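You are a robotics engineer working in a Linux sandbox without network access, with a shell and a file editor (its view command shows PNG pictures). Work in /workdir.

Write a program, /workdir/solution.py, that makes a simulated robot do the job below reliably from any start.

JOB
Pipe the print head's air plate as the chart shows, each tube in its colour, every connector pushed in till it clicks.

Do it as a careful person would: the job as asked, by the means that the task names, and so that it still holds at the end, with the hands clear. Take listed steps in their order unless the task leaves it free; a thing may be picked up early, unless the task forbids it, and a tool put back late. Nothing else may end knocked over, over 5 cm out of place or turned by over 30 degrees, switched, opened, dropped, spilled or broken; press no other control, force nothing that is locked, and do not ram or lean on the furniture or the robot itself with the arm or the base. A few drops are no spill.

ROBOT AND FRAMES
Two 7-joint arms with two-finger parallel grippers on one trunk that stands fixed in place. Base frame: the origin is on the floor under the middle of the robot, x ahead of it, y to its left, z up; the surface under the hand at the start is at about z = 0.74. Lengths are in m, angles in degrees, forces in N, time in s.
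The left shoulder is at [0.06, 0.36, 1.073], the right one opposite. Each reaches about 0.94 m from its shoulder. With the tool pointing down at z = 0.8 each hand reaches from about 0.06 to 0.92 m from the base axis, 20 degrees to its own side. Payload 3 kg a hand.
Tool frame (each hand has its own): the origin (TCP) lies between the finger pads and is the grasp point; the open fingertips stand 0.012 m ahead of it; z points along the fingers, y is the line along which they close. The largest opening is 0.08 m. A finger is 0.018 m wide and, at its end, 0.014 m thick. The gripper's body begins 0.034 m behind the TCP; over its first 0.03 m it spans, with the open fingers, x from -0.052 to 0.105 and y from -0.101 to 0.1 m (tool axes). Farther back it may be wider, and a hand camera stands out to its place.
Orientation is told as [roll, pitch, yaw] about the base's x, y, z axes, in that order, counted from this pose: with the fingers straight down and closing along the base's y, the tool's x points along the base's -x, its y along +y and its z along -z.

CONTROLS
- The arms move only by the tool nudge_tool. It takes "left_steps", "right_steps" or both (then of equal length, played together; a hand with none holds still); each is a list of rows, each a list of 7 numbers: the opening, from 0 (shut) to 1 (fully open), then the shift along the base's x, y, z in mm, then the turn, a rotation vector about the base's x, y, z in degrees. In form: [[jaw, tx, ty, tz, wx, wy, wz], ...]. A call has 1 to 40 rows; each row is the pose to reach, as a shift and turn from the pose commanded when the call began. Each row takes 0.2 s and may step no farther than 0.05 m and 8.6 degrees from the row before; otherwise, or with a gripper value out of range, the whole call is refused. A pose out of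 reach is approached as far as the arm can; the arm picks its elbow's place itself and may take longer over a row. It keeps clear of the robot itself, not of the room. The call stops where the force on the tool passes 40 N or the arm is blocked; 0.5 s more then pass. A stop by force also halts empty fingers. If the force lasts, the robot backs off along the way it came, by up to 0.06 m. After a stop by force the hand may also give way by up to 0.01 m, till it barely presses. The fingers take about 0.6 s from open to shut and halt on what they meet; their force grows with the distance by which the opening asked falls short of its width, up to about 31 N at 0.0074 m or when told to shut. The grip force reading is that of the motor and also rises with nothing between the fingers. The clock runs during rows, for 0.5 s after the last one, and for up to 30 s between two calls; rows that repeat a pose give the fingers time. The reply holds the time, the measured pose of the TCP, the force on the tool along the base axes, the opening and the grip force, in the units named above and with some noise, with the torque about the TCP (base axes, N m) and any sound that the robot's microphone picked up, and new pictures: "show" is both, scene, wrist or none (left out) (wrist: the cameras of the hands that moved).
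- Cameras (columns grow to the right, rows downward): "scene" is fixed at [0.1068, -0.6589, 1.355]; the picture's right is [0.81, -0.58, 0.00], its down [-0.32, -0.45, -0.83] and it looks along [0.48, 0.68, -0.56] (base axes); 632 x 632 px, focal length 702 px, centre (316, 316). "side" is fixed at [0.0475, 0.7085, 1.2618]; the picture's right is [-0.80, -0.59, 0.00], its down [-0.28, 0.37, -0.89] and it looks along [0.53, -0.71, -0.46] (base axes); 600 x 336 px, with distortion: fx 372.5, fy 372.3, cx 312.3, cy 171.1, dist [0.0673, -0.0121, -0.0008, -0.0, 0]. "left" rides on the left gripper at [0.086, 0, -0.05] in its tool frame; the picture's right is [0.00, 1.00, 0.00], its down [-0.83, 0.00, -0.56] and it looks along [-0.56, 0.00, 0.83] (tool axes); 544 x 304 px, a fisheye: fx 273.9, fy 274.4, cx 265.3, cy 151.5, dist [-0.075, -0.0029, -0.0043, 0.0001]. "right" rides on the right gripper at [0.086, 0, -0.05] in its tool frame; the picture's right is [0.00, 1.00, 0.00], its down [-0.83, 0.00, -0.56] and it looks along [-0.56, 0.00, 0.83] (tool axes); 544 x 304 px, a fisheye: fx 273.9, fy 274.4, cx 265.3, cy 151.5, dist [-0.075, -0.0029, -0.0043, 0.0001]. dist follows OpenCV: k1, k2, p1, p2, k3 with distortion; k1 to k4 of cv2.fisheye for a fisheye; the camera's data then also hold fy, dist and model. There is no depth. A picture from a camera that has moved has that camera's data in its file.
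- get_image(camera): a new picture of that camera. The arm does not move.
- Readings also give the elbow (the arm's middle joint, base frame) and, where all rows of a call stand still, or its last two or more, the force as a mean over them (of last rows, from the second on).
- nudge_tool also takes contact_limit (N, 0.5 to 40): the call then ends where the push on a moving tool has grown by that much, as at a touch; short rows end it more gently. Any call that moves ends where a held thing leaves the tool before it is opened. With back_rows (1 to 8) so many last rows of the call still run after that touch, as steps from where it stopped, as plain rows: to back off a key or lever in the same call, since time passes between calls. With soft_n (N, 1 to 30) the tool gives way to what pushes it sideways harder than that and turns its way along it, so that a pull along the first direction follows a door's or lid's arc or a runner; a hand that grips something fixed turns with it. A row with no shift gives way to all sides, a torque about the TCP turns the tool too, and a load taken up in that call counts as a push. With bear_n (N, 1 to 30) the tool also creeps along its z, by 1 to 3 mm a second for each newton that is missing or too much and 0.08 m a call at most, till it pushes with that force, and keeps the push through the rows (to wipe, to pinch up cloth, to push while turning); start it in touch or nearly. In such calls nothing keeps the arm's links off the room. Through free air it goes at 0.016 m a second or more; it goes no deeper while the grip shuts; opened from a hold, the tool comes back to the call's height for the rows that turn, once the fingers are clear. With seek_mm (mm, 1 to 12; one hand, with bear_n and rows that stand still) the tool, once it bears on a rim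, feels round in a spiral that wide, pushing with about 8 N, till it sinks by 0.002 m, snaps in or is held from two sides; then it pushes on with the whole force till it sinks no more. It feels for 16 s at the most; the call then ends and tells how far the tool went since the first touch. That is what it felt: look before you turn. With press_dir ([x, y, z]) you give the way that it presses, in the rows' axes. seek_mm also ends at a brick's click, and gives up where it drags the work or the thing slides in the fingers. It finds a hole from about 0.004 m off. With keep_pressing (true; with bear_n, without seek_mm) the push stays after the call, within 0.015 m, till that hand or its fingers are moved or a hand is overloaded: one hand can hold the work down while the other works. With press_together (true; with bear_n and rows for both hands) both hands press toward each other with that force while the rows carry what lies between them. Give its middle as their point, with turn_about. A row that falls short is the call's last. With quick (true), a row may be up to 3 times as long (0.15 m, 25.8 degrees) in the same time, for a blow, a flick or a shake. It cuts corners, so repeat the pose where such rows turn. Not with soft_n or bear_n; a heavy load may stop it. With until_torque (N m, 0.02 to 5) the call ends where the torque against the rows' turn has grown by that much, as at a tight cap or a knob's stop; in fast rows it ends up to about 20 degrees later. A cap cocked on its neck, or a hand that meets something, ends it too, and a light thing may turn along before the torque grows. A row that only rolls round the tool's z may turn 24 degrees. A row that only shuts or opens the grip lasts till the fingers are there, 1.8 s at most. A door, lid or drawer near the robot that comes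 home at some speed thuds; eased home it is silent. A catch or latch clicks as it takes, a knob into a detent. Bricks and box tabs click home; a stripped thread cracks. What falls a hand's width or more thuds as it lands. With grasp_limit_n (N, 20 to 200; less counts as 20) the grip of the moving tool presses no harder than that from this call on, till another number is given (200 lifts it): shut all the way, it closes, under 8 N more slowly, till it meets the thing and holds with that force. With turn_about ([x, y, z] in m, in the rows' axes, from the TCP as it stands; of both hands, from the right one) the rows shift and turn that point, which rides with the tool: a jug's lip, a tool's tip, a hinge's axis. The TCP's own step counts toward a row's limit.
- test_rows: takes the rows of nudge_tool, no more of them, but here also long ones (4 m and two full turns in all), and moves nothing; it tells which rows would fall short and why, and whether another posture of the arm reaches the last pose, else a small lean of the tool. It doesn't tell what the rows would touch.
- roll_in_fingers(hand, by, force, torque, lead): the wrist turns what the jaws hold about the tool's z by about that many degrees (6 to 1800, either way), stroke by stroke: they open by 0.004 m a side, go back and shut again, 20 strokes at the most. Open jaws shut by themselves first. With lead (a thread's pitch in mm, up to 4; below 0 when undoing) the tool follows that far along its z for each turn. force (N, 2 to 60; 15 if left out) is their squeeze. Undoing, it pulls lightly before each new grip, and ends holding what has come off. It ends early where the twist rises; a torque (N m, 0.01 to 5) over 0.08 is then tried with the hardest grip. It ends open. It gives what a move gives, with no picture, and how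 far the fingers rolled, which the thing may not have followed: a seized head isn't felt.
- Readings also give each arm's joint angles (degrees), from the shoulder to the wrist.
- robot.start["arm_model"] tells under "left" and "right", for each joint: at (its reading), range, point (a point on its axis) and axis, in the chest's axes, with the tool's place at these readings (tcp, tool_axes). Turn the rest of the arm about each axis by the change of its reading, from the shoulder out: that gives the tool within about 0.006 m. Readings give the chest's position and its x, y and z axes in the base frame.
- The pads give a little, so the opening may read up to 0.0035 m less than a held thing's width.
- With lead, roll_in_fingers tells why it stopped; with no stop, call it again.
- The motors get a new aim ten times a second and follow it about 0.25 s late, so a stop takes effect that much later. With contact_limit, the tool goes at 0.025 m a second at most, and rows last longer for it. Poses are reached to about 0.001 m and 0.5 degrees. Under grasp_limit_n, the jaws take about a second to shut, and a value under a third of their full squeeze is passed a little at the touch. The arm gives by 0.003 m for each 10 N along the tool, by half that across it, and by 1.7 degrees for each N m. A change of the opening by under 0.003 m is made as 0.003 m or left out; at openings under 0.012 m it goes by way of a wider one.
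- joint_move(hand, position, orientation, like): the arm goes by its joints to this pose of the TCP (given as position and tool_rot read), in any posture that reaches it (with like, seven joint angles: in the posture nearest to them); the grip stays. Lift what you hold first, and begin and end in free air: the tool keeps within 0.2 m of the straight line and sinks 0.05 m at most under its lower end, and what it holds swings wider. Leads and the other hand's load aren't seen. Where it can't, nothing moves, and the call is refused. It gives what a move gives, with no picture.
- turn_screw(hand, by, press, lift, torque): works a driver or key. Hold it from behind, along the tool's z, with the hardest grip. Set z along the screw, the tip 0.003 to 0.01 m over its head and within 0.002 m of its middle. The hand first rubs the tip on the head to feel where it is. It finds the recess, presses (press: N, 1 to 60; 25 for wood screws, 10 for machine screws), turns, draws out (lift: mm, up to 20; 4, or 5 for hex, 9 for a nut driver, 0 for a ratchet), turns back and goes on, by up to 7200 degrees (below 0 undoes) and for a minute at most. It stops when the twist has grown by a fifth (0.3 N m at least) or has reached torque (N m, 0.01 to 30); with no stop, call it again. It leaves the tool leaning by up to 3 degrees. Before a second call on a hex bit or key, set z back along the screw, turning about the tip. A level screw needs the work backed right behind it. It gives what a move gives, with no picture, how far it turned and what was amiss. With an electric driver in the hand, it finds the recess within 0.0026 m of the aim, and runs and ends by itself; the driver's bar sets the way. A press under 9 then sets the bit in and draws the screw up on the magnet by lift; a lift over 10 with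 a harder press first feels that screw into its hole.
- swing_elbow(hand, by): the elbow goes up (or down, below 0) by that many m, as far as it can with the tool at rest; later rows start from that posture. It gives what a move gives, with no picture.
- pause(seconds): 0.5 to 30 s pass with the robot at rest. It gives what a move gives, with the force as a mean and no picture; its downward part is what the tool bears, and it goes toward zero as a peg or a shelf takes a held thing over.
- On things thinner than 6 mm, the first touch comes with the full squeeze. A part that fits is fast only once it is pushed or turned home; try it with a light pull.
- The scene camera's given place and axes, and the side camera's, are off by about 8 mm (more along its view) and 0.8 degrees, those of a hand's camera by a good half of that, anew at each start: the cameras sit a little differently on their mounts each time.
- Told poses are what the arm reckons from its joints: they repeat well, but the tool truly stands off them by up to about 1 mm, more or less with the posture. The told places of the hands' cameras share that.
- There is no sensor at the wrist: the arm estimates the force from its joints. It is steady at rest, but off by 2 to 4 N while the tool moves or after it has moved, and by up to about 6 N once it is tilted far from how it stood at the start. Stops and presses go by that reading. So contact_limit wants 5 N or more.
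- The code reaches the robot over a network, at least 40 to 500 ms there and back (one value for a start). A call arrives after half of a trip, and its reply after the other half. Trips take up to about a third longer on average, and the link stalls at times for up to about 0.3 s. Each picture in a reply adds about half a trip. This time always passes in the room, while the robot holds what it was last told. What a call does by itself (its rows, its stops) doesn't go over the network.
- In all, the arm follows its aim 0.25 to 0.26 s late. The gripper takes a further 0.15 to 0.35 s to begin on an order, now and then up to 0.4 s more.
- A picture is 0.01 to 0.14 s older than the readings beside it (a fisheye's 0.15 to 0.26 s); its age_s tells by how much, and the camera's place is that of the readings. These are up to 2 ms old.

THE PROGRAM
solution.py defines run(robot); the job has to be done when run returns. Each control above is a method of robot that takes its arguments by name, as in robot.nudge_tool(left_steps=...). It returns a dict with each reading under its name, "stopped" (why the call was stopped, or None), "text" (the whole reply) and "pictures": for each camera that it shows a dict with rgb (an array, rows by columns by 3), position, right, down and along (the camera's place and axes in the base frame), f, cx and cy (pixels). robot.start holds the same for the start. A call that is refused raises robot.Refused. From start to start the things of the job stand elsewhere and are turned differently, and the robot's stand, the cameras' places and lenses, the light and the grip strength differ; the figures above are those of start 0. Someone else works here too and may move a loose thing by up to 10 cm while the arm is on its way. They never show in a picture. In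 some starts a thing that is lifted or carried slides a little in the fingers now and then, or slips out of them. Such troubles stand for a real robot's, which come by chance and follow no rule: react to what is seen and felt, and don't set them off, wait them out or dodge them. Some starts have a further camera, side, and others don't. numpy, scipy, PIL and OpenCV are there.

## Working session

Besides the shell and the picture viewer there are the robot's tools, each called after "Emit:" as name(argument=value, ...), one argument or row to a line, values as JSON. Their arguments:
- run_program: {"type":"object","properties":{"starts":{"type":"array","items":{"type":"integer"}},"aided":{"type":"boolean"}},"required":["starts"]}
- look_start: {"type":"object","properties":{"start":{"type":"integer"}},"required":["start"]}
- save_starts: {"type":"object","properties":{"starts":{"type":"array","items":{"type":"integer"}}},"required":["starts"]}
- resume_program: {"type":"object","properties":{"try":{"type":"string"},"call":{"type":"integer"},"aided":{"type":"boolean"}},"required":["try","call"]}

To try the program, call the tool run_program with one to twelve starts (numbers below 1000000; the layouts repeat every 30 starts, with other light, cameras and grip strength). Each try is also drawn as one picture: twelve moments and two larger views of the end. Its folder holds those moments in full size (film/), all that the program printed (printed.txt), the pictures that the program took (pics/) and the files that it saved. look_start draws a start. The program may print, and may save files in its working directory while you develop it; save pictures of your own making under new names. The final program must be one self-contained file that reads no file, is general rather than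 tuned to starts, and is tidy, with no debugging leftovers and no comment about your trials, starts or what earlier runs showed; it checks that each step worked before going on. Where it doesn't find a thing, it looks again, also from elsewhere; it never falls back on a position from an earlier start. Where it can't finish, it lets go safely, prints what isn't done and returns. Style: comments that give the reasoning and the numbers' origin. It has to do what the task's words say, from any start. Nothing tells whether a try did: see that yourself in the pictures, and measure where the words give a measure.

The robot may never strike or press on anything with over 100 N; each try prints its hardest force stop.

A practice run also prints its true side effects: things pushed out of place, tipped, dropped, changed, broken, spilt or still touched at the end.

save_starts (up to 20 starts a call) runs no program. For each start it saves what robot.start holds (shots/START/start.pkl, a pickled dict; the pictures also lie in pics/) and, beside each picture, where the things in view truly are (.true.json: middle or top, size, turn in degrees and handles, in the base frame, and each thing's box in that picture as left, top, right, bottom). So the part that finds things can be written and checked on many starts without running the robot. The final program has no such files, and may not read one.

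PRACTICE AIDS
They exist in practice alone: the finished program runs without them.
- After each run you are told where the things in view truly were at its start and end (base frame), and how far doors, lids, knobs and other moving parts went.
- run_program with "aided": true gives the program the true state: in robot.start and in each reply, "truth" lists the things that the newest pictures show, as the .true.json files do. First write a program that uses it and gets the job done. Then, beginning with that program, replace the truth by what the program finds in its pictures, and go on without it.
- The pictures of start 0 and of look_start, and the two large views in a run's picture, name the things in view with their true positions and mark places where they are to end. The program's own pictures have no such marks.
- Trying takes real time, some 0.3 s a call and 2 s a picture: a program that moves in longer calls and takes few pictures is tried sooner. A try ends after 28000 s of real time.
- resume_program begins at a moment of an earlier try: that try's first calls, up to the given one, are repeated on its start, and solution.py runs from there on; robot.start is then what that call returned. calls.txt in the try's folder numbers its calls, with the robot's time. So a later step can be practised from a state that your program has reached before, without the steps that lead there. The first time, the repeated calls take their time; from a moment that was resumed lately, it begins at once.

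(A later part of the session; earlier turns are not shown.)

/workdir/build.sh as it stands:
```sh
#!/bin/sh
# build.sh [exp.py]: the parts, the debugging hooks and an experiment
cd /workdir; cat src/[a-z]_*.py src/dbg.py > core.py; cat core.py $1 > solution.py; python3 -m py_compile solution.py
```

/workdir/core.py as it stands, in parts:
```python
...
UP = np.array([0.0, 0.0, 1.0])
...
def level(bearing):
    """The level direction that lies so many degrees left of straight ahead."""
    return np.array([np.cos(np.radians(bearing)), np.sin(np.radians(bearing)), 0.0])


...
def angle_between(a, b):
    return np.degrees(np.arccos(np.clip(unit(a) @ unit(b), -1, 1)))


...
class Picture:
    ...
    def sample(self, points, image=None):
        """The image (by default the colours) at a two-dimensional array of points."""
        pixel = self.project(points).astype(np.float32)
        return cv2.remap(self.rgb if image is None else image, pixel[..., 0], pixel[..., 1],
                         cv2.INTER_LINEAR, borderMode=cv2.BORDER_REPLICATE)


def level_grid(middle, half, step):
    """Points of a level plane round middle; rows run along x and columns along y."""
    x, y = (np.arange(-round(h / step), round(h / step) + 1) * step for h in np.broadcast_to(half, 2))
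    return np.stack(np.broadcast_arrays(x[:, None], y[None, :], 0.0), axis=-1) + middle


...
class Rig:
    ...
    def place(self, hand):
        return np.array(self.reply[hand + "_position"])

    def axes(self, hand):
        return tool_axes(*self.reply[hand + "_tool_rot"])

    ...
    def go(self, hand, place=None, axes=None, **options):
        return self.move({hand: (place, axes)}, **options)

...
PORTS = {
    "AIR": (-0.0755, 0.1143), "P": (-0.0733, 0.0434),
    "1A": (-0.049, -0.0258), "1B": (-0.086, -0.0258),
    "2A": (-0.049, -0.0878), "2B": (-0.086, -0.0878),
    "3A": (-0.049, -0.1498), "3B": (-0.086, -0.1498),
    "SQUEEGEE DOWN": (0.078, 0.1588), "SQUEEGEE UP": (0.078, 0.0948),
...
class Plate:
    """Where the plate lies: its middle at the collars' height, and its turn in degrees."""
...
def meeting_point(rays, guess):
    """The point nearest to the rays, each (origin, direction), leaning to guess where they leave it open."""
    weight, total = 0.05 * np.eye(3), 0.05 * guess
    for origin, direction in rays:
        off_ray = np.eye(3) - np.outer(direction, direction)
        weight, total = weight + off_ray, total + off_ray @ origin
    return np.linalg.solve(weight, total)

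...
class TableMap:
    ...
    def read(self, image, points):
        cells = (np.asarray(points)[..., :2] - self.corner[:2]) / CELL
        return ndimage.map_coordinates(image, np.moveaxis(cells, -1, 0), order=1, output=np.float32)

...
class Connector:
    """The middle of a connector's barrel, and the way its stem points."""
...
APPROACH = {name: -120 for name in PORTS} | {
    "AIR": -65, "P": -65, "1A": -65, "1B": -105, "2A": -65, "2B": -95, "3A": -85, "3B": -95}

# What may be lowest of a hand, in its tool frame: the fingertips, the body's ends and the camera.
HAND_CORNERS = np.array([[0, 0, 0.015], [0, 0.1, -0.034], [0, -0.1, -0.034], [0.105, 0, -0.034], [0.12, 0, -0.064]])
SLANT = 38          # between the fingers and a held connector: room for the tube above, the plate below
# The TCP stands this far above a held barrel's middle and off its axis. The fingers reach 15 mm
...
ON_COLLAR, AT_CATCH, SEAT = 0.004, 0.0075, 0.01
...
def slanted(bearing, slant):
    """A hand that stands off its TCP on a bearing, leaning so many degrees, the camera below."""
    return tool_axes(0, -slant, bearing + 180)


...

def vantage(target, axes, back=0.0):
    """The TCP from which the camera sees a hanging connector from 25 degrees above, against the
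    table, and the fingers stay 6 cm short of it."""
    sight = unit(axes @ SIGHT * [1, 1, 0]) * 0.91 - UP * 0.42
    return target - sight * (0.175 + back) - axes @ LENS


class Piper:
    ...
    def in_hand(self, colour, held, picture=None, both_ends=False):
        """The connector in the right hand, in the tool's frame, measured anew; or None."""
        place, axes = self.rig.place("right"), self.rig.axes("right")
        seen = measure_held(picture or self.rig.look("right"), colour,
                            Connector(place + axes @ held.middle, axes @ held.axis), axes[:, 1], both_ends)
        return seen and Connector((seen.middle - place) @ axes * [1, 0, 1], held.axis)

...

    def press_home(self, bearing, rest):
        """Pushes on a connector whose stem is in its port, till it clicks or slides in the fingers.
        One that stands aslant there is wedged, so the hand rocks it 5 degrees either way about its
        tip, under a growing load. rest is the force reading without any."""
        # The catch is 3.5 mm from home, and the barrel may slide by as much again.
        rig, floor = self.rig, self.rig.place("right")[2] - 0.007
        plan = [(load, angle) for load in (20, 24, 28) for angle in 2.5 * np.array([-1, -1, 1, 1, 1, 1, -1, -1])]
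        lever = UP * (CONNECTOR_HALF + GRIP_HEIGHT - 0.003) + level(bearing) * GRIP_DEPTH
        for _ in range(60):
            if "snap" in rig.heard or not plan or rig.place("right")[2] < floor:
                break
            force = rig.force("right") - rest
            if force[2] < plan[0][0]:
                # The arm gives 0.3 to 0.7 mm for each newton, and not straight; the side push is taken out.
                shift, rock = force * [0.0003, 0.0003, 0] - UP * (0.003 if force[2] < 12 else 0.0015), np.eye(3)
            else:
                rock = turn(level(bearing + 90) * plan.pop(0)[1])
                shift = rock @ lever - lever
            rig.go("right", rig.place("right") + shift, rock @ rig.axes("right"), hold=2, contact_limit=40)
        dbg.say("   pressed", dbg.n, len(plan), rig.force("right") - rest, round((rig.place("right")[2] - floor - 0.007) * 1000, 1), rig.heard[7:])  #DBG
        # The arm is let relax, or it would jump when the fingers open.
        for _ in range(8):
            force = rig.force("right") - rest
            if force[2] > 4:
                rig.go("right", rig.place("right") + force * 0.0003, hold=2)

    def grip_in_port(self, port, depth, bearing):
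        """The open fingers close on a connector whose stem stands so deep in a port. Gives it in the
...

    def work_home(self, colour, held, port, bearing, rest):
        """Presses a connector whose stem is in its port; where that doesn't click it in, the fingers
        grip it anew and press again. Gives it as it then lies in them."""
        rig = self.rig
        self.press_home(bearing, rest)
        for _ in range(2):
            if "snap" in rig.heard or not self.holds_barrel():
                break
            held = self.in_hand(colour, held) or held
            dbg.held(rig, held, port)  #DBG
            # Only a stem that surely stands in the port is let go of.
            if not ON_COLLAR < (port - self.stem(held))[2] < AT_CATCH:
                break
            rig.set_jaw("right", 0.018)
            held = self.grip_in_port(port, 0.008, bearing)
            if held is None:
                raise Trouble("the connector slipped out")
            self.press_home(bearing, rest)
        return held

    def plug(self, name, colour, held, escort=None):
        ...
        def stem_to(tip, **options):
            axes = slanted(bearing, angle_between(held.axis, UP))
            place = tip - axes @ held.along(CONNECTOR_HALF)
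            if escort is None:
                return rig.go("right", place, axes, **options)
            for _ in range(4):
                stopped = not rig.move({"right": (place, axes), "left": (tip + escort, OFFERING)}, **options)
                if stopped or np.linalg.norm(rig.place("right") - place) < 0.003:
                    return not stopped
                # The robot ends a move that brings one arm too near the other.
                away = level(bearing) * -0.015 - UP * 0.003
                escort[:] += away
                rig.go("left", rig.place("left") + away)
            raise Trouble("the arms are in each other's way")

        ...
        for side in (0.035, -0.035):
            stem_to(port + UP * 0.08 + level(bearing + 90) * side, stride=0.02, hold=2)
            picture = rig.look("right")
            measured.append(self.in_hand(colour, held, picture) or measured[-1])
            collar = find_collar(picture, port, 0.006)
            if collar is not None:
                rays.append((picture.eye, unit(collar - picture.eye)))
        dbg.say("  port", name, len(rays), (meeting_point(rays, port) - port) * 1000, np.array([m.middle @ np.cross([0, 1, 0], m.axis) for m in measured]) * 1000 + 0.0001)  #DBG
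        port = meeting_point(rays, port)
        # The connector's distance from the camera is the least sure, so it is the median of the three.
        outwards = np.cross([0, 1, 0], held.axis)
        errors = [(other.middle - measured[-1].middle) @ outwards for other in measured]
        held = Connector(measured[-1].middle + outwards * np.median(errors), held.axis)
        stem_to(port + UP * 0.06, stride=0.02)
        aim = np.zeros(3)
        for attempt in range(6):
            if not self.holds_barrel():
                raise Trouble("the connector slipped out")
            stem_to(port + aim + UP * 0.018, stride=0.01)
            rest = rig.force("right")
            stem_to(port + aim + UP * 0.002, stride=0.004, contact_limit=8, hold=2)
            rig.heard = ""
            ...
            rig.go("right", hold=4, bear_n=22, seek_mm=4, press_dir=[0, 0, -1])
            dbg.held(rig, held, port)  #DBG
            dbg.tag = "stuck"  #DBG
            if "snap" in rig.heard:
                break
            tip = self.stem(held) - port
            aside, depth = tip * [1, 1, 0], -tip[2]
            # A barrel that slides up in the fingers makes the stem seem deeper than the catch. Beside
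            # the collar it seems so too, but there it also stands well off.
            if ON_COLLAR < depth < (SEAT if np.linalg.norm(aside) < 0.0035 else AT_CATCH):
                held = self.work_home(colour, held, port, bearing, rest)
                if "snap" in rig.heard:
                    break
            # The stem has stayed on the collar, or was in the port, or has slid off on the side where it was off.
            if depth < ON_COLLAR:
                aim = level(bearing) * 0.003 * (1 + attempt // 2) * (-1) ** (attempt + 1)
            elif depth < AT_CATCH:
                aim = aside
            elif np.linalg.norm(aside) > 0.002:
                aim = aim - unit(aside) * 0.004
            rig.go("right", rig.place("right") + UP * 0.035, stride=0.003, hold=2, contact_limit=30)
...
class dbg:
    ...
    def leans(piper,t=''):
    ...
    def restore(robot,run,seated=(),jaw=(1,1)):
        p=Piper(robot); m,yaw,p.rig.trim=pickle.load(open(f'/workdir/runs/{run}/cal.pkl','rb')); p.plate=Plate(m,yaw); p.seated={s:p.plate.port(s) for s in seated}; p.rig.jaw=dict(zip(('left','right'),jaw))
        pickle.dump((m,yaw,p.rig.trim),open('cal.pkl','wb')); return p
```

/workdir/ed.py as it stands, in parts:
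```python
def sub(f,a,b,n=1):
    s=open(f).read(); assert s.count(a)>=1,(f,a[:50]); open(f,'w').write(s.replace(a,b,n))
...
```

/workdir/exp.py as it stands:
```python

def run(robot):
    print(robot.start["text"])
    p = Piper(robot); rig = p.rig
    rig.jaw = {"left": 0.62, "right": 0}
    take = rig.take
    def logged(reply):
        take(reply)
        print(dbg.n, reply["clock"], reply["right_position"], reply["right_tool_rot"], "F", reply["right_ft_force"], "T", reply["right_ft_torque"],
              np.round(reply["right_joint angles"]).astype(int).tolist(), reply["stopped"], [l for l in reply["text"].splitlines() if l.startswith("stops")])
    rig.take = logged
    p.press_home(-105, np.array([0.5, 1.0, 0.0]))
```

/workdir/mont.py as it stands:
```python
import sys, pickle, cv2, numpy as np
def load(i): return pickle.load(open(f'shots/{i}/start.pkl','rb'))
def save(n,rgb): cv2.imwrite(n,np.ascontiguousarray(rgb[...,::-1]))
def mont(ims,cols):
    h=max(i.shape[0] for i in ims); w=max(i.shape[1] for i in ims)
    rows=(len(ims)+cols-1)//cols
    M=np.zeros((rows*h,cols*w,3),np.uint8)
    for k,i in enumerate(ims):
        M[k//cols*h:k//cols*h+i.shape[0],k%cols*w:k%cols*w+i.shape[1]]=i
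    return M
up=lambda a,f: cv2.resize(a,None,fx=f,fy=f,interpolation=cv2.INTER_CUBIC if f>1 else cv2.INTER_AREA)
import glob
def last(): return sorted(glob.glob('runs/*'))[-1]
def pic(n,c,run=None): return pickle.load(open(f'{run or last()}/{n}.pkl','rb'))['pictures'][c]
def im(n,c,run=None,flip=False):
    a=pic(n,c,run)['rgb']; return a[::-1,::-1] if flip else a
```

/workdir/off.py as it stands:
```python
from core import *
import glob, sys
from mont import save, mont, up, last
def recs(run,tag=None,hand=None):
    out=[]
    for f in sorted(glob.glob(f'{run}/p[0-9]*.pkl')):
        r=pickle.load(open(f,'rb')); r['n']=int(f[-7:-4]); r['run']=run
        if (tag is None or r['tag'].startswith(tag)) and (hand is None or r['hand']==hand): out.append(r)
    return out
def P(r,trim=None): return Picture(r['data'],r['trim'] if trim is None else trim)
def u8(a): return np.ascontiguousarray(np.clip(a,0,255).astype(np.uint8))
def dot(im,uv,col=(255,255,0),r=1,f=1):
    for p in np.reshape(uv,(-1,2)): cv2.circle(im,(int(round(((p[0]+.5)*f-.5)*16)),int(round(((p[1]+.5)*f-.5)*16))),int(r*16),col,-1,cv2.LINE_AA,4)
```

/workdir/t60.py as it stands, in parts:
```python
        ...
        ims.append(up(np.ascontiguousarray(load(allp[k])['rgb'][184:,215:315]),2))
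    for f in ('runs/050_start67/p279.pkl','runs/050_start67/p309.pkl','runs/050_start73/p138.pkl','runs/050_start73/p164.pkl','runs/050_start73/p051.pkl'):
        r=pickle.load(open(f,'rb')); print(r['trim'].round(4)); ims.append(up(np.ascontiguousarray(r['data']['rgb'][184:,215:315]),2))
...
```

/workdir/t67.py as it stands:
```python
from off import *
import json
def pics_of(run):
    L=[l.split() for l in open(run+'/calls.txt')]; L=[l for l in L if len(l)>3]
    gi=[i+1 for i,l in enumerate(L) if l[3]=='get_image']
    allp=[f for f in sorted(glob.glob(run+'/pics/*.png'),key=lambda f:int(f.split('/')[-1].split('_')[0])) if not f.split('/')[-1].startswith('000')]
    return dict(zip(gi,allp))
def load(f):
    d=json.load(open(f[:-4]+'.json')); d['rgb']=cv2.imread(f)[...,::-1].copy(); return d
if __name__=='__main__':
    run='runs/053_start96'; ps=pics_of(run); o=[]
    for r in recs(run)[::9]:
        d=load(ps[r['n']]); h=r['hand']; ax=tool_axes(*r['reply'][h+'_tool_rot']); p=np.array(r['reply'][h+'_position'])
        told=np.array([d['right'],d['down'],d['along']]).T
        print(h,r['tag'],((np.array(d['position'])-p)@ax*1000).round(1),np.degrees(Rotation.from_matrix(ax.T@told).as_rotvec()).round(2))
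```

```bash
cd /workdir && cat > t69.py <<'EOF'
import re,glob
rows=[]
for d in sorted(glob.glob('runs/04[0-9]_start*')+glob.glob('runs/05[0-3]_start*')):
    try: L=open(d+'/log.txt').read().splitlines()
    except OSError: continue
    port=None
    for i,l in enumerate(L):
        m=re.match(r'\s*port (.*) \d \[',l)
        if m: port=m.group(1)
        if 'sank' in l or 'STOP row' in l and 'felt' in l:
            if 'snap' in l: continue
            m=re.search(r'held \d+ \[(.*?),(.*?)\] tip \[(.*?),(.*?),(.*?)\]',L[i+1])
            if not m: continue
            h,dp,x,y,z=map(float,m.groups())
            nxt=[k for k in L[i+2:i+9] if re.search('pressed|held',k)]
            res=nxt[0].split() if nxt else ['?']
            out=('press '+res[2]+(' snap' if 'snap' in nxt[0] else ' NO')) if res[0]=='pressed' else 'lift'
            rows.append((round(-z,1),round((x*x+y*y)**.5,1),out,port,h,d[5:]))
print(len(rows))
for r in sorted(rows):
    if r[0]>7.2 or r[0]<5 or r[1]>3 or not r[2].endswith('snap') or int(r[2].split()[1])<21: print(*r)
import numpy as np
ok=np.array([r[:2] for r in rows if r[2].endswith('snap')]); print('in port: depth',np.percentile(ok[:,0],[0,5,50,95,100]),'aside',np.percentile(ok[:,1],[50,90,97,100]))
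EOF
python t69.py
cat > t70.py <<'EOF'
from off import *
run='runs/050_start73'
m,yaw,trim=pickle.load(open(run+'/cal.pkl','rb')); plate=Plate(m,yaw)
rs=recs(run,'cal'); ims=[]
for r in (rs[3],rs[1]):
    pic=P(r,trim[r['hand']]); step=0.0005
    g=level_grid(np.r_[plate.middle[:2],0.780],(0.2,0.28),step)
    im=u8(pic.sample(g)*1.3)
    def px(p): return (int((p[1]-g[0,0,1])/step),int((p[0]-g[0,0,0])/step))
    for n in PORTS:
        for b,col in ((APPROACH[n],(255,255,0)),)+(((-120,(0,255,255)),) if n=='1B' else ()):
            ax=slanted(b,41); tcp=plate.port(n)+UP*0.021+level(b)*0.004
            q=[tcp+ax@[x,y,z] for x,y,z in ((0.12,-0.017,-0.064),(0.12,0.017,-0.064),(0.1,0.017,-0.04),(0.1,-0.017,-0.04))]
            cv2.polylines(im,[np.array([px(p) for p in q])],True,col,1); cv2.putText(im,n[:3],px(q[0]),0,0.5,col,1)
    ims.append(im)
save('v/a.png',np.vstack(ims))
EOF
python t70.py
```

```text
119
5.3 2.2 press 19 snap AIR 6.8 046_start57
5.4 5.8 lift 3B 6.6 043_start40
5.6 0.5 lift AIR 7.3 043_start42
5.7 5.6 lift 3B 7.3 043_start40
5.7 6.8 press 19 snap 3B 6.9 045_start40
5.9 0.5 lift LIFT UP 8.5 042_start22
5.9 2.6 lift LIFT UP 7.6 043_start34
6.0 3.2 press 20 snap FLOOD UP 5.7 050_start82
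6.1 1.4 lift SQUEEGEE DOWN 7.8 043_start42
6.1 1.8 lift 1B 7.6 043_start35
6.2 1.3 lift LIFT UP 8.8 043_start33
6.3 0.2 lift LIFT UP 8.4 043_start32
6.3 0.7 lift AIR 7.5 043_start38
6.3 0.9 lift FLOOD UP 7.9 043_start32
6.4 0.2 lift FLOOD DOWN 7.3 043_start40
6.4 0.8 lift AIR 8.1 043_start31
6.4 1.7 press 19 snap FLOOD UP 9.3 050_start87
6.5 0.6 lift FLOOD DOWN 7.0 043_start42
6.5 0.8 lift FLOOD UP 7.0 043_start36
6.6 0.8 lift AIR 6.8 043_start36
6.7 0.4 lift 1A 5.8 043_start44
6.8 1.3 lift P 6.3 043_start33
6.8 1.4 lift P 7.9 043_start40
6.9 4.7 press 23 snap FLOOD DOWN 7.8 053_start104
7.1 0.3 lift 3B 6.6 042_start22
7.2 0.9 press 16 snap 2B 5.1 053_start107
7.2 1.0 lift P 7.4 043_start32
7.3 0.5 press 24 snap 2A 9.6 046_start59
7.3 0.7 press 23 snap 1B 7.3 046_start53
7.3 0.7 press 24 snap 1A 9.2 053_start96
7.3 0.8 press 20 snap 1A 9.5 046_start54
7.3 1.1 lift P 6.9 043_start38
7.3 1.1 press 23 snap 3A 7.3 046_start51
7.3 1.8 lift 1B 7.6 043_start33
7.3 2.6 press 23 snap 3A 7.1 050_start60
7.4 0.1 press 23 snap 3B 5.1 050_start82
7.4 0.3 press 24 snap 3B 7.7 046_start50
7.4 0.4 lift AIR 7.3 043_start42
7.4 0.7 lift SQUEEGEE DOWN 7.7 043_start38
7.4 2.8 lift SQUEEGEE UP 9.0 043_start44
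7.5 1.3 lift 3B 6.4 043_start38
7.5 1.5 lift 1B 5.8 043_start31
7.6 0.3 lift FLOOD UP 8.0 043_start34
7.6 0.7 press 23 snap AIR 6.0 046_start59
7.6 2.3 press 24 snap LIFT UP 7.7 050_start67
7.7 0.3 press 24 snap FLOOD UP 9.4 046_start47
7.7 0.6 press 24 snap SQUEEGEE UP 6.5 053_start96
7.7 1.5 press 24 snap FLOOD UP 7.5 053_start104
7.7 1.7 press 24 snap 3B 6.7 046_start57
7.8 0.6 press 24 snap FLOOD UP 7.9 046_start50
7.8 0.8 press 23 snap 1B 9.3 050_start71
7.8 1.0 press 24 snap LIFT UP 8.6 046_start57
7.8 2.2 press 23 snap 1A 7.2 046_start46
8.0 0.9 lift 1B 6.4 043_start32
8.0 2.0 lift LIFT DOWN 5.2 043_start33
8.1 0.1 lift 2B 5.3 043_start32
8.1 0.9 press 24 snap 1A 6.9 053_start104
8.1 1.0 lift 1A 7.4 043_start33
8.1 2.0 press 23 snap P 8.6 046_start53
8.2 0.8 lift AIR 7.9 043_start44
8.2 0.9 lift 1A 6.3 043_start35
8.2 0.9 lift 3A 7.0 043_start38
8.2 1.8 press 24 snap SQUEEGEE UP 7.6 050_start60
8.3 0.2 lift AIR 8.1 043_start31
8.3 0.2 press 24 snap FLOOD DOWN 6.6 053_start107
8.3 0.4 lift SQUEEGEE DOWN 7.1 043_start44
8.4 1.0 press 24 snap LIFT DOWN 9.3 046_start51
8.5 0.9 press 24 snap 1A 9.3 050_start73
8.5 4.7 lift 3B 7.1 043_start40
8.6 0.2 lift 3B 6.0 043_start39
8.6 2.4 press 23 snap 2B 5.9 046_start59
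8.7 1.9 press 24 snap SQUEEGEE DOWN 7.3 046_start51
8.7 4.6 lift 3B 6.7 043_start40
8.8 1.3 lift 1A 6.5 043_start38
8.9 0.2 press 24 snap 2A 7.8 047_start57
9.1 1.4 press 24 snap FLOOD UP 8.3 046_start53
9.6 5.1 lift 3B 7.2 045_start40
22.3 10.0 lift 3B 6.8 043_start40
in port: depth [5.1  5.4  6.8  8.53 9.1 ] aside [1.    2.36  3.112 6.8  ]
```

View /workdir/v/a.png

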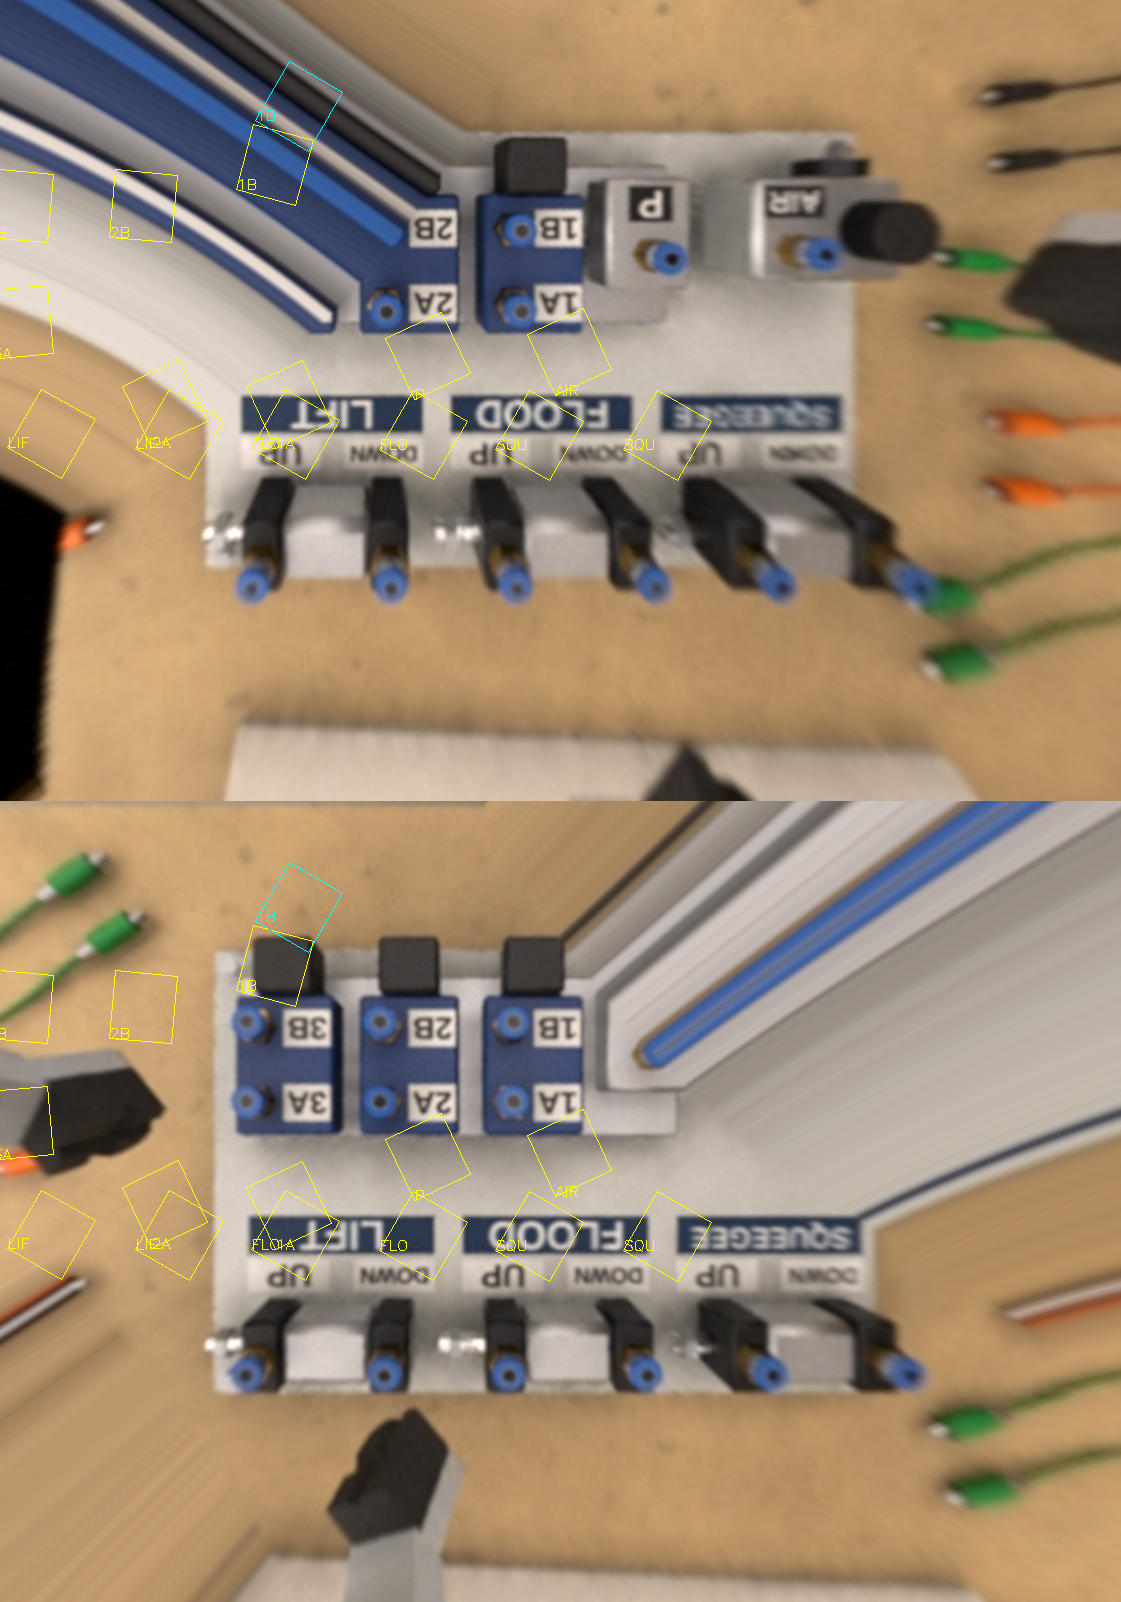

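```bash
cd /workdir && python - <<'EOF'
from ed import *
sub(F,'''"3A": -85, "3B": -95}
''','''"3A": -85, "3B": -95}
# With a connector home in these ports the camera hangs only 5 mm over a valve, and it sinks 2.3 mm for
# each degree that the hand leans. There the hand leans a little less, and never rocks the camera down.
OVER_VALVE = {"P", "1B"}
''')
sub(F,'''def vantage(''','''def consensus(measured):
    """The newest of several measures of a held connector. Its distance from the camera is the least
    sure, so that is the median of them all."""
    newest = measured[-1]
    outwards = np.cross([0, 1, 0], newest.axis)
    errors = [(other.middle - newest.middle) @ outwards for other in measured]
    return Connector(newest.middle + outwards * np.median(errors), newest.axis)


def vantage(''')
sub(F,'def press_home(self, bearing, rest):','def press_home(self, name, rest):')
sub(F,'''        rig, floor = self.rig, self.rig.place("right")[2] - 0.007
        plan = [(load, angle) for load in (20, 24, 28) for angle in 2.5 * np.array([-1, -1, 1, 1, 1, 1, -1, -1])]
''','''        rig, bearing, floor = self.rig, APPROACH[name], self.rig.place("right")[2] - 0.007
        rocks = [-1, -1, 1, 1] + ([] if name in OVER_VALVE else [1, 1, -1, -1])
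        plan = [(load, 2.5 * way) for load in (20, 24, 28) for way in rocks]
''')
sub(F,'''            rig.go("right", rig.place("right") + shift, rock @ rig.axes("right"), hold=2, contact_limit=40)
''','''            # The pads cushion the stem, so a stop means that the hand itself has met something.
            if not rig.go("right", rig.place("right") + shift, rock @ rig.axes("right"),
                          hold=2, stride=0.0016, swing=1.3, contact_limit=40):
                break
''')
sub(F,'def work_home(self, colour, held, port, bearing, rest):','def work_home(self, name, colour, held, port, rest):')
sub(F,'self.press_home(bearing, rest)','self.press_home(name, rest)',2)
sub(F,'held = self.grip_in_port(port, 0.008, bearing)','held = self.grip_in_port(port, 0.008, APPROACH[name])')
sub(F,'''            axes = slanted(bearing, angle_between(held.axis, UP))
''','''            axes = slanted(bearing, angle_between(held.axis, UP) - (1.5 if name in OVER_VALVE else 0))
''')
sub(F,'''        port = meeting_point(rays, port)
        # The connector's distance from the camera is the least sure, so it is the median of the three.
        outwards = np.cross([0, 1, 0], held.axis)
        errors = [(other.middle - measured[-1].middle) @ outwards for other in measured]
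        held = Connector(measured[-1].middle + outwards * np.median(errors), held.axis)
''','''        port, held = meeting_point(rays, port), consensus(measured)
''')
sub(F,'''            # the collar it seems so too, but there it also stands well off.
            if ON_COLLAR < depth < (SEAT if np.linalg.norm(aside) < 0.0035 else AT_CATCH):
                held = self.work_home(colour, held, port, bearing, rest)
                if "snap" in rig.heard:
''','''            # the collar it seems so too, 9 mm deep, but there it also stands 5 mm off.
            if ON_COLLAR < depth < SEAT - 0.4 * np.linalg.norm(aside):
                measured = [self.work_home(name, colour, held, port, rest)]
                if "snap" in rig.heard:
''')
sub(F,'''            held = self.in_hand(colour, held) or held
        else:
''','''            measured.append(self.in_hand(colour, measured[-1]) or measured[-1])
            held = consensus(measured)
        else:
''')
EOF
diff src/f_steps.py src_c10/f_steps.py | grep -c '^[<>]'; sed -i 's/p.press_home(-105, /p.press_home("1B", /; s/^    print(robot.start\["text"\])$//' exp.py && ./build.sh exp.py && python -m pyflakes core.py 2>/dev/null | head
```

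```text
49
```

Emit:
resume_program(
  try="054_start777013",
  call=285,
)

```text
start 777013: the program ran to its end; ended at 626 s after 19 calls; force stops 0; side effects: air pluga is still touched; picture: runs/057_start777013/film.png
truly, at the start (base frame, m): black air tube middle [0.326, 0.32, 0.743]; black tube connector middle [0.317, 0.216, 0.746], turned 25.0 degrees; black tube connector middle [0.357, 0.22, 0.746], turned 176.0 degrees; green air tube middle [0.607, 0.276, 0.743]; green tube connector middle [0.612, 0.172, 0.746], turned 33.0 degrees; green tube connector middle [0.651, 0.181, 0.746], turned -176.0 degrees; orange air tube middle [0.533, 0.321, 0.743]; orange tube connector middle [0.511, 0.219, 0.746], turned 26.0 degrees; orange tube connector middle [0.551, 0.218, 0.746], turned 26.0 degrees; green air tube middle [0.372, -0.414, 0.743]; green tube connector middle [0.298, -0.341, 0.746], turned 64.0 degrees; green tube connector middle [0.331, -0.318, 0.746], turned -158.0 degrees; orange air tube middle [0.468, -0.469, 0.743]; orange tube connector middle [0.423, -0.375, 0.746], turned 128.0 degrees; orange tube connector middle [0.461, -0.365, 0.746], turned 32.0 degrees; green air tube middle [0.446, 0.288, 0.743]
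truly, at the end (base frame, m): black air tube middle [0.373, -0.003, 0.872]; black tube connector middle [0.404, 0.046, 0.81], turned 105.0 degrees; black tube connector middle [0.406, -0.025, 0.809], turned 127.0 degrees; green air tube middle [0.607, 0.276, 0.743]; green tube connector middle [0.612, 0.172, 0.746], turned 33.0 degrees; green tube connector middle [0.651, 0.181, 0.746], turned -176.0 degrees; orange air tube middle [0.475, -0.045, 0.894]; orange tube connector middle [0.39, -0.103, 0.811], turned -95.0 degrees; orange tube connector middle [0.556, 0.026, 0.81], turned -111.0 degrees; green air tube middle [0.372, -0.414, 0.743]; green tube connector middle [0.298, -0.341, 0.746], turned 64.0 degrees; green tube connector middle [0.331, -0.318, 0.746], turned -158.0 degrees; orange air tube middle [0.468, -0.469, 0.743]; orange tube connector middle [0.423, -0.375, 0.746], turned 128.0 degrees; orange tube connector middle [0.461, -0.365, 0.746], turned 32.0 degrees; green air tube middle [0.464, 0.025, 0.879]
 [16, 12, 18, 151, 122, 27, -161] None []
2 601.9 [0.3918, -0.1049, 0.8189] [-0.9, -41.7, 75.5] F [-2.0, 0.4, 16.1] T [-0.27, 0.18, 0.23] [16, 12, 18, 151, 122, 27, -161] None []
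3 603.3 [0.3917, -0.105, 0.8189] [-1.2, -41.9, 75.6] F [0.1, 0.6, 21.1] T [-0.21, 0.11, 0.22] [16, 12, 18, 151, 122, 27, -161] None []
4 604.8 [0.3918, -0.104, 0.8191] [-1.3, -39.2, 75.7] F [-2.0, 1.1, 20.1] T [-0.21, 0.06, 0.22] [17, 12, 18, 150, 121, 24, -159] None []
5 606.2 [0.3921, -0.1031, 0.8194] [-1.1, -36.8, 75.5] F [-1.1, 0.7, 21.1] T [-0.29, 0.07, 0.24] [18, 12, 19, 149, 119, 21, -156] None []
6 607.6 [0.392, -0.104, 0.8193] [-0.9, -39.4, 75.5] F [0.6, 1.4, 21.4] T [-0.33, 0.16, 0.29] [17, 12, 18, 150, 121, 24, -158] None []
7 609.1 [0.3916, -0.1049, 0.8189] [-1.5, -41.7, 75.9] F [1.1, 1.0, 22.2] T [-0.35, 0.11, 0.26] [16, 12, 18, 151, 123, 27, -162] None []
8 610.3 [0.3917, -0.105, 0.8189] [-1.4, -42.0, 75.9] F [-1.9, 2.0, 28.8] T [-0.25, 0.17, 0.28] [16, 12, 18, 151, 122, 27, -161] None []
9 611.8 [0.3921, -0.1043, 0.819] [-1.1, -39.6, 75.8] F [-0.9, -0.3, 27.9] T [-0.18, 0.23, 0.3] [17, 12, 18, 150, 121, 24, -159] None []
10 613.2 [0.3924, -0.1034, 0.8193] [-1.3, -37.1, 75.6] F [-1.2, 0.2, 27.6] T [-0.2, 0.14, 0.24] [18, 12, 19, 149, 120, 21, -157] None []
11 614.6 [0.3921, -0.1041, 0.8191] [-1.0, -39.4, 75.5] F [-1.5, -0.6, 28.9] T [-0.22, 0.09, 0.18] [17, 12, 18, 150, 121, 24, -158] None []
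12 616.1 [0.3916, -0.1051, 0.8187] [-1.5, -42.0, 76.0] F [-1.1, -0.3, 28.3] T [-0.24, 0.08, 0.26] [16, 12, 17, 151, 123, 27, -162] None []
13 617.5 [0.392, -0.104, 0.819] [-1.2, -39.6, 75.8] F [-1.9, -0.8, 27.3] T [-0.3, 0.14, 0.25] [17, 12, 18, 150, 121, 24, -159] None []
14 619.0 [0.392, -0.104, 0.819] [-1.3, -39.8, 75.9] F [-1.6, 0.1, 33.2] T [-0.21, 0.12, 0.26] [17, 12, 18, 150, 121, 25, -159] None []
15 620.4 [0.3923, -0.1031, 0.8193] [-1.3, -37.0, 75.7] F [-2.2, 0.6, 32.9] T [-0.2, 0.0, 0.15] [18, 12, 19, 149, 120, 21, -156] None []
16 621.9 [0.3922, -0.1042, 0.8191] [-1.1, -39.6, 75.7] F [-2.5, -0.5, 33.5] T [-0.22, 0.03, 0.12] [17, 12, 18, 150, 121, 24, -159] None []
17 623.3 [0.3918, -0.1052, 0.8187] [-1.1, -42.1, 75.6] F [-2.2, -0.6, 31.4] T [-0.2, 0.03, 0.05] [16, 12, 17, 151, 122, 28, -161] None []
18 624.5 [0.3894, -0.1062, 0.8189] [-0.7, -41.3, 75.3] F [-0.4, -0.2, 4.3] T [-0.3, 0.0, 0.15] [17, 11, 17, 151, 122, 27, -160] None []
19 625.8 [0.3895, -0.1062, 0.8196] [-0.7, -41.3, 75.3] F [0.0, 0.6, 3.9] T [-0.37, -0.01, 0.15] [17, 11, 17, 151, 122, 27, -160] None []
```

View /workdir/runs/054_start123465/film.png

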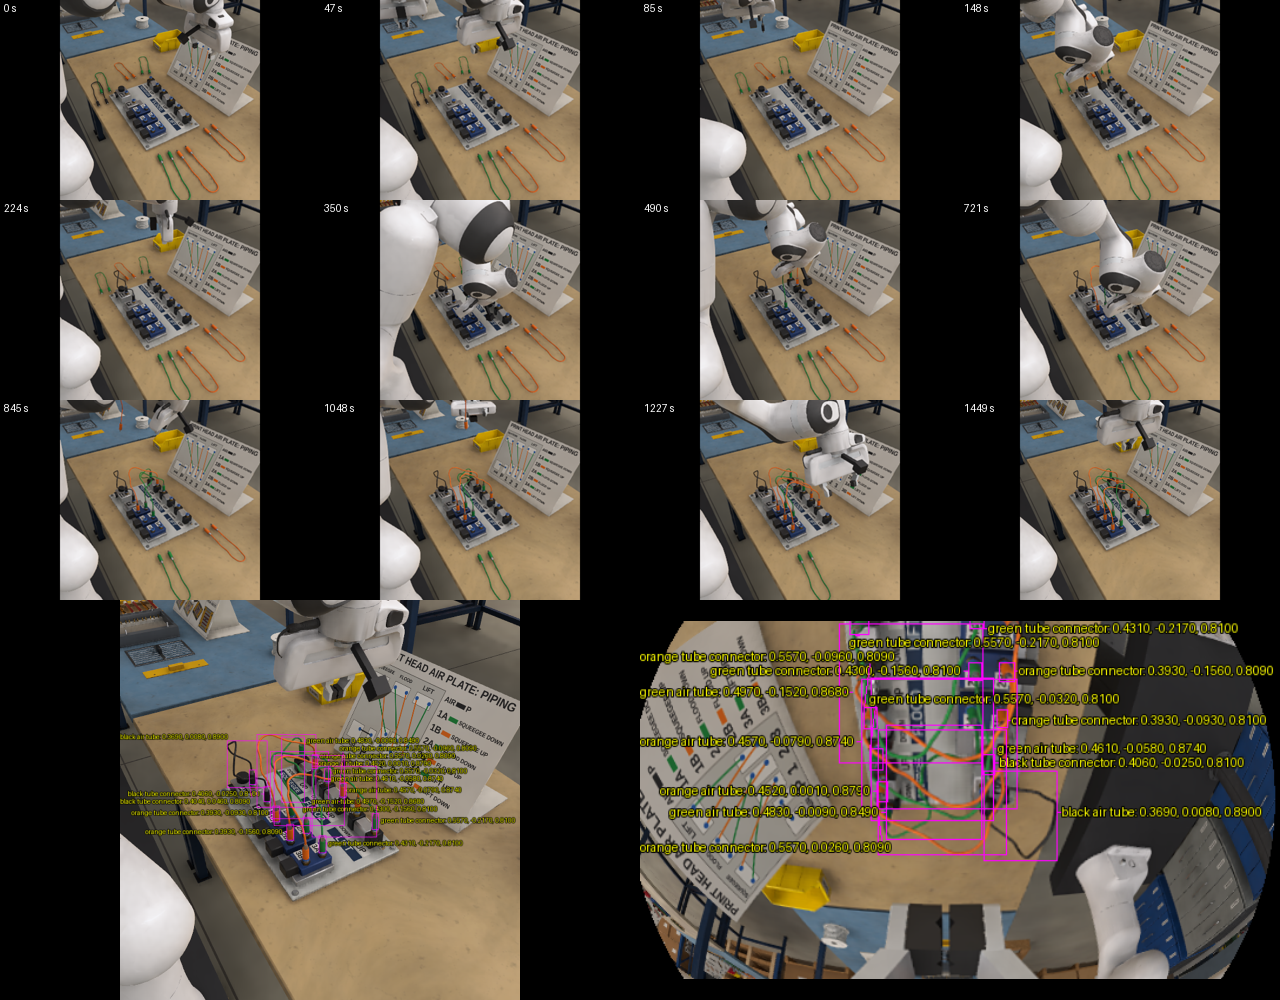

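```bash
cd /workdir && cat > t71.py <<'EOF'
from t67 import *
run='runs/054_start123465'; ps=pics_of(run); ks=sorted(ps)
a=cv2.imread(sorted(glob.glob(run+'/film/11_*'))[0]); print(a.shape)
a=cv2.resize(a[170:340,210:420],None,fx=4.5,fy=4.5,interpolation=cv2.INTER_CUBIC)
print([(k,ps[k].split('/')[-1]) for k in ks[-12:]])
bs=[cv2.resize(cv2.imread(ps[k]),(680,380),interpolation=cv2.INTER_CUBIC) for k in (ks[-5],ks[-4])]
o=np.zeros((765,945+680,3),np.uint8); o[:a.shape[0],:945]=a; o[:380,945:]=bs[0]; o[385:765,945:]=bs[1]
cv2.imwrite('v/a.png',o)
EOF
python t71.py
```

```text
(400, 640, 3)
[(590, '649_left.png'), (592, '651_left.png'), (610, '670_right.png'), (612, '672_right.png'), (616, '676_right.png'), (620, '680_right.png'), (622, '682_right.png'), (636, '696_right.png'), (638, '698_right.png'), (642, '703_right.png'), (651, '712_right.png'), (653, '714_right.png')]
```

View /workdir/v/a.png

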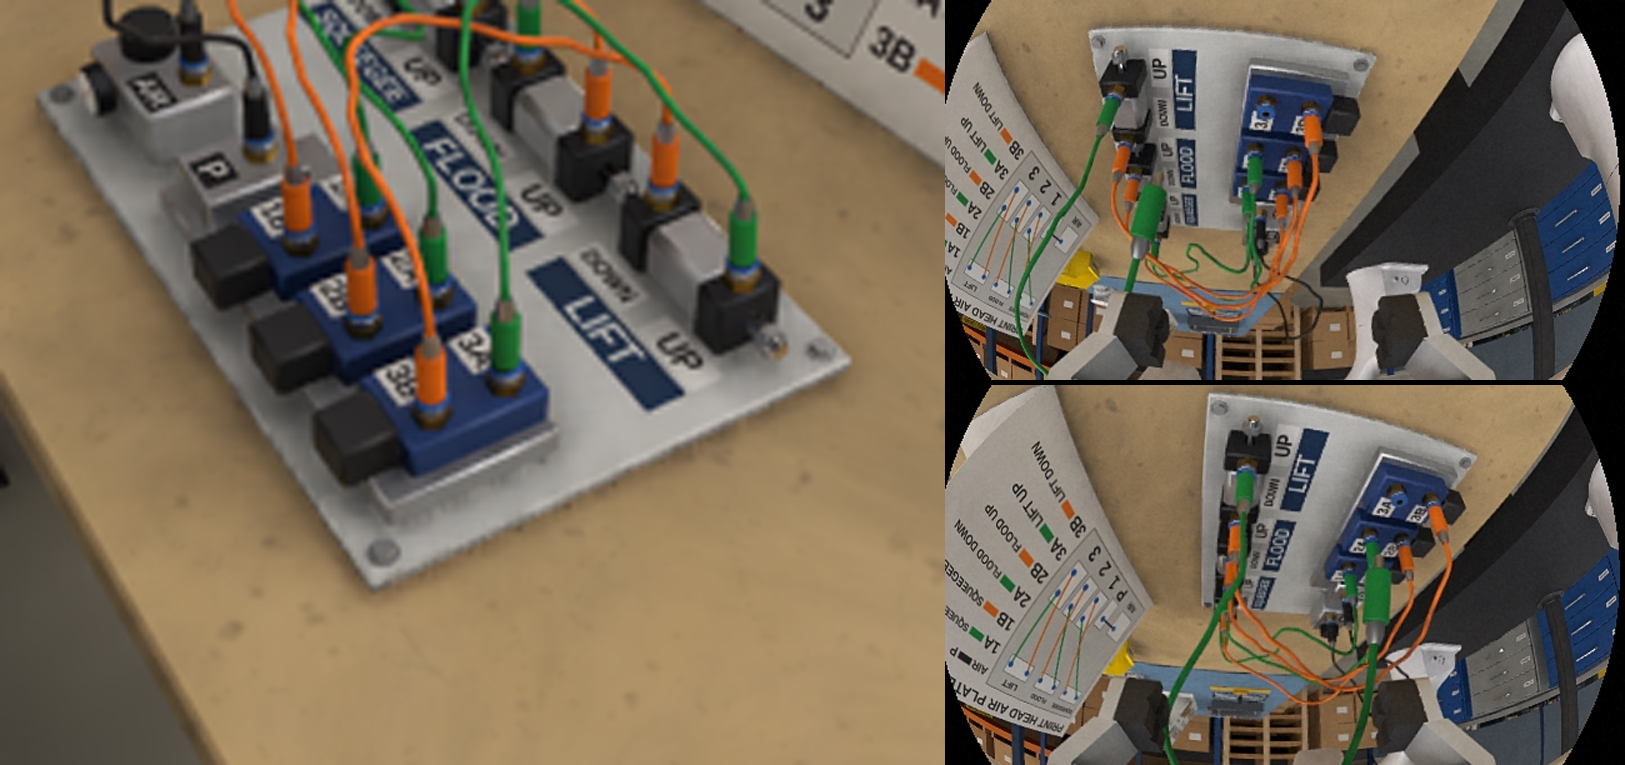

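```bash
cd /workdir && cat > t71.py <<'EOF'
from t67 import *
run='runs/054_start123465'; ps=pics_of(run); ks=sorted(ps)
a=cv2.imread(sorted(glob.glob(run+'/film/11_*'))[0])
a=cv2.resize(a[115:225,215:375],None,fx=6,fy=6,interpolation=cv2.INTER_CUBIC)
k=[k for k in ks if k>130][0]
print([(k,ps[k].split('/')[-1]) for k in ks if 170<k<260])
ks2=[k for k in ks if 200<k<260 and 'right' in ps[k]]
bs=[cv2.resize(cv2.imread(ps[k]),(680,380),interpolation=cv2.INTER_CUBIC) for k in (ks2[3],ks2[5])]
o=np.zeros((765,960+680,3),np.uint8); o[:a.shape[0],:960]=a; o[:380,960:]=bs[0]; o[385:765,960:]=bs[1]
cv2.imwrite('v/a.png',o)
EOF
python t71.py
```

```text
[(187, '225_left.png'), (192, '230_left.png'), (203, '242_right.png'), (205, '244_right.png'), (209, '249_right.png'), (213, '253_right.png'), (215, '255_right.png'), (229, '270_right.png'), (231, '272_right.png'), (235, '277_right.png'), (243, '285_right.png'), (245, '287_right.png')]
```

View /workdir/v/a.png

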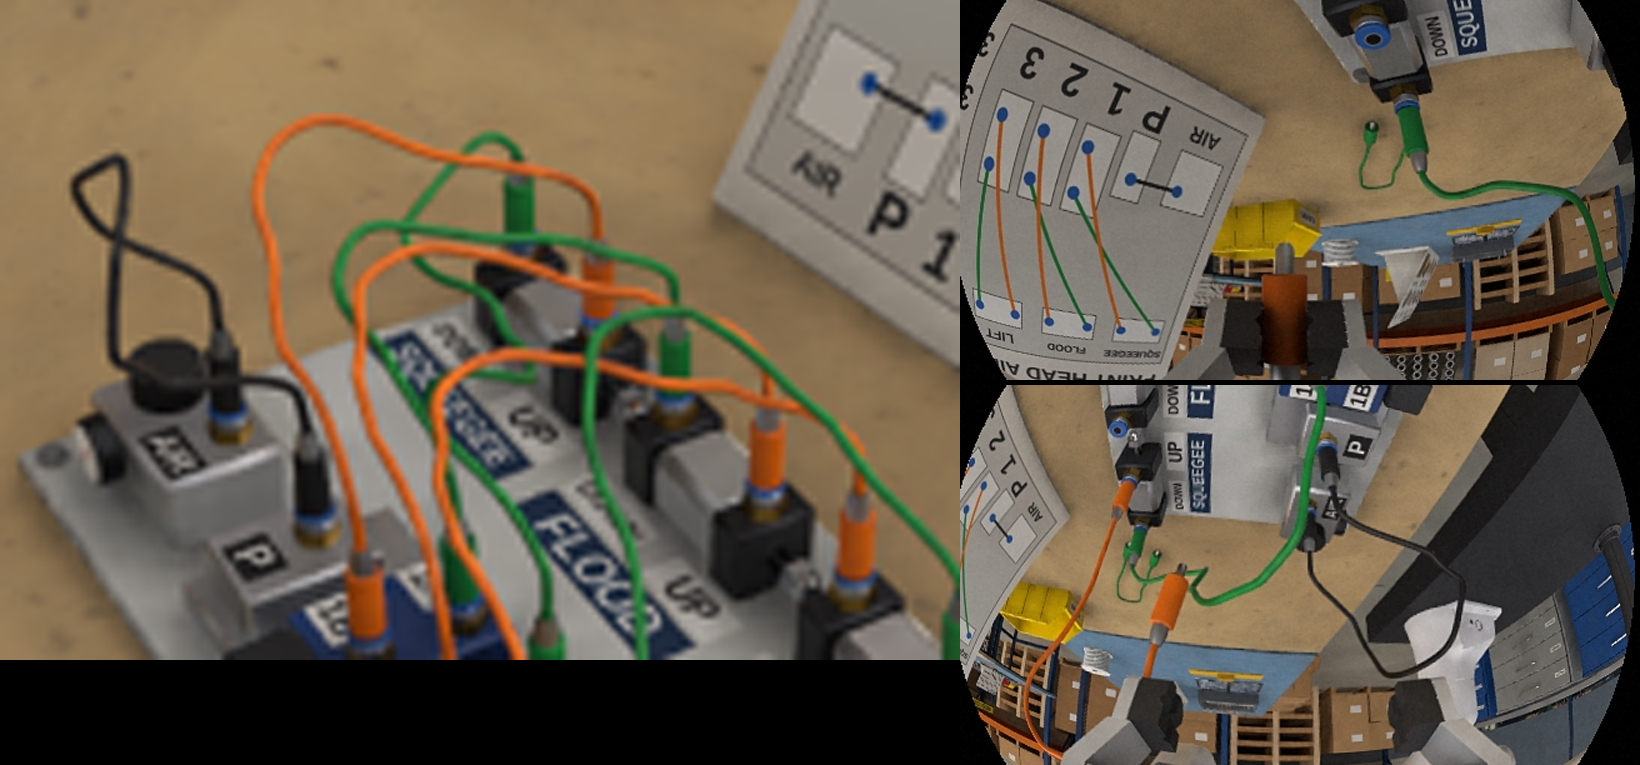

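```bash
cd /workdir && ./build.sh && python -c "
for s in [777013,20406,31808,46005,58817,61213,70001,88882,99993,150004,333339,654321]: print(s,s%30,end='; ')"
```

```text
777013 13; 20406 6; 31808 8; 46005 15; 58817 17; 61213 13; 70001 11; 88882 22; 99993 3; 150004 4; 333339 9; 654321 21; 
```

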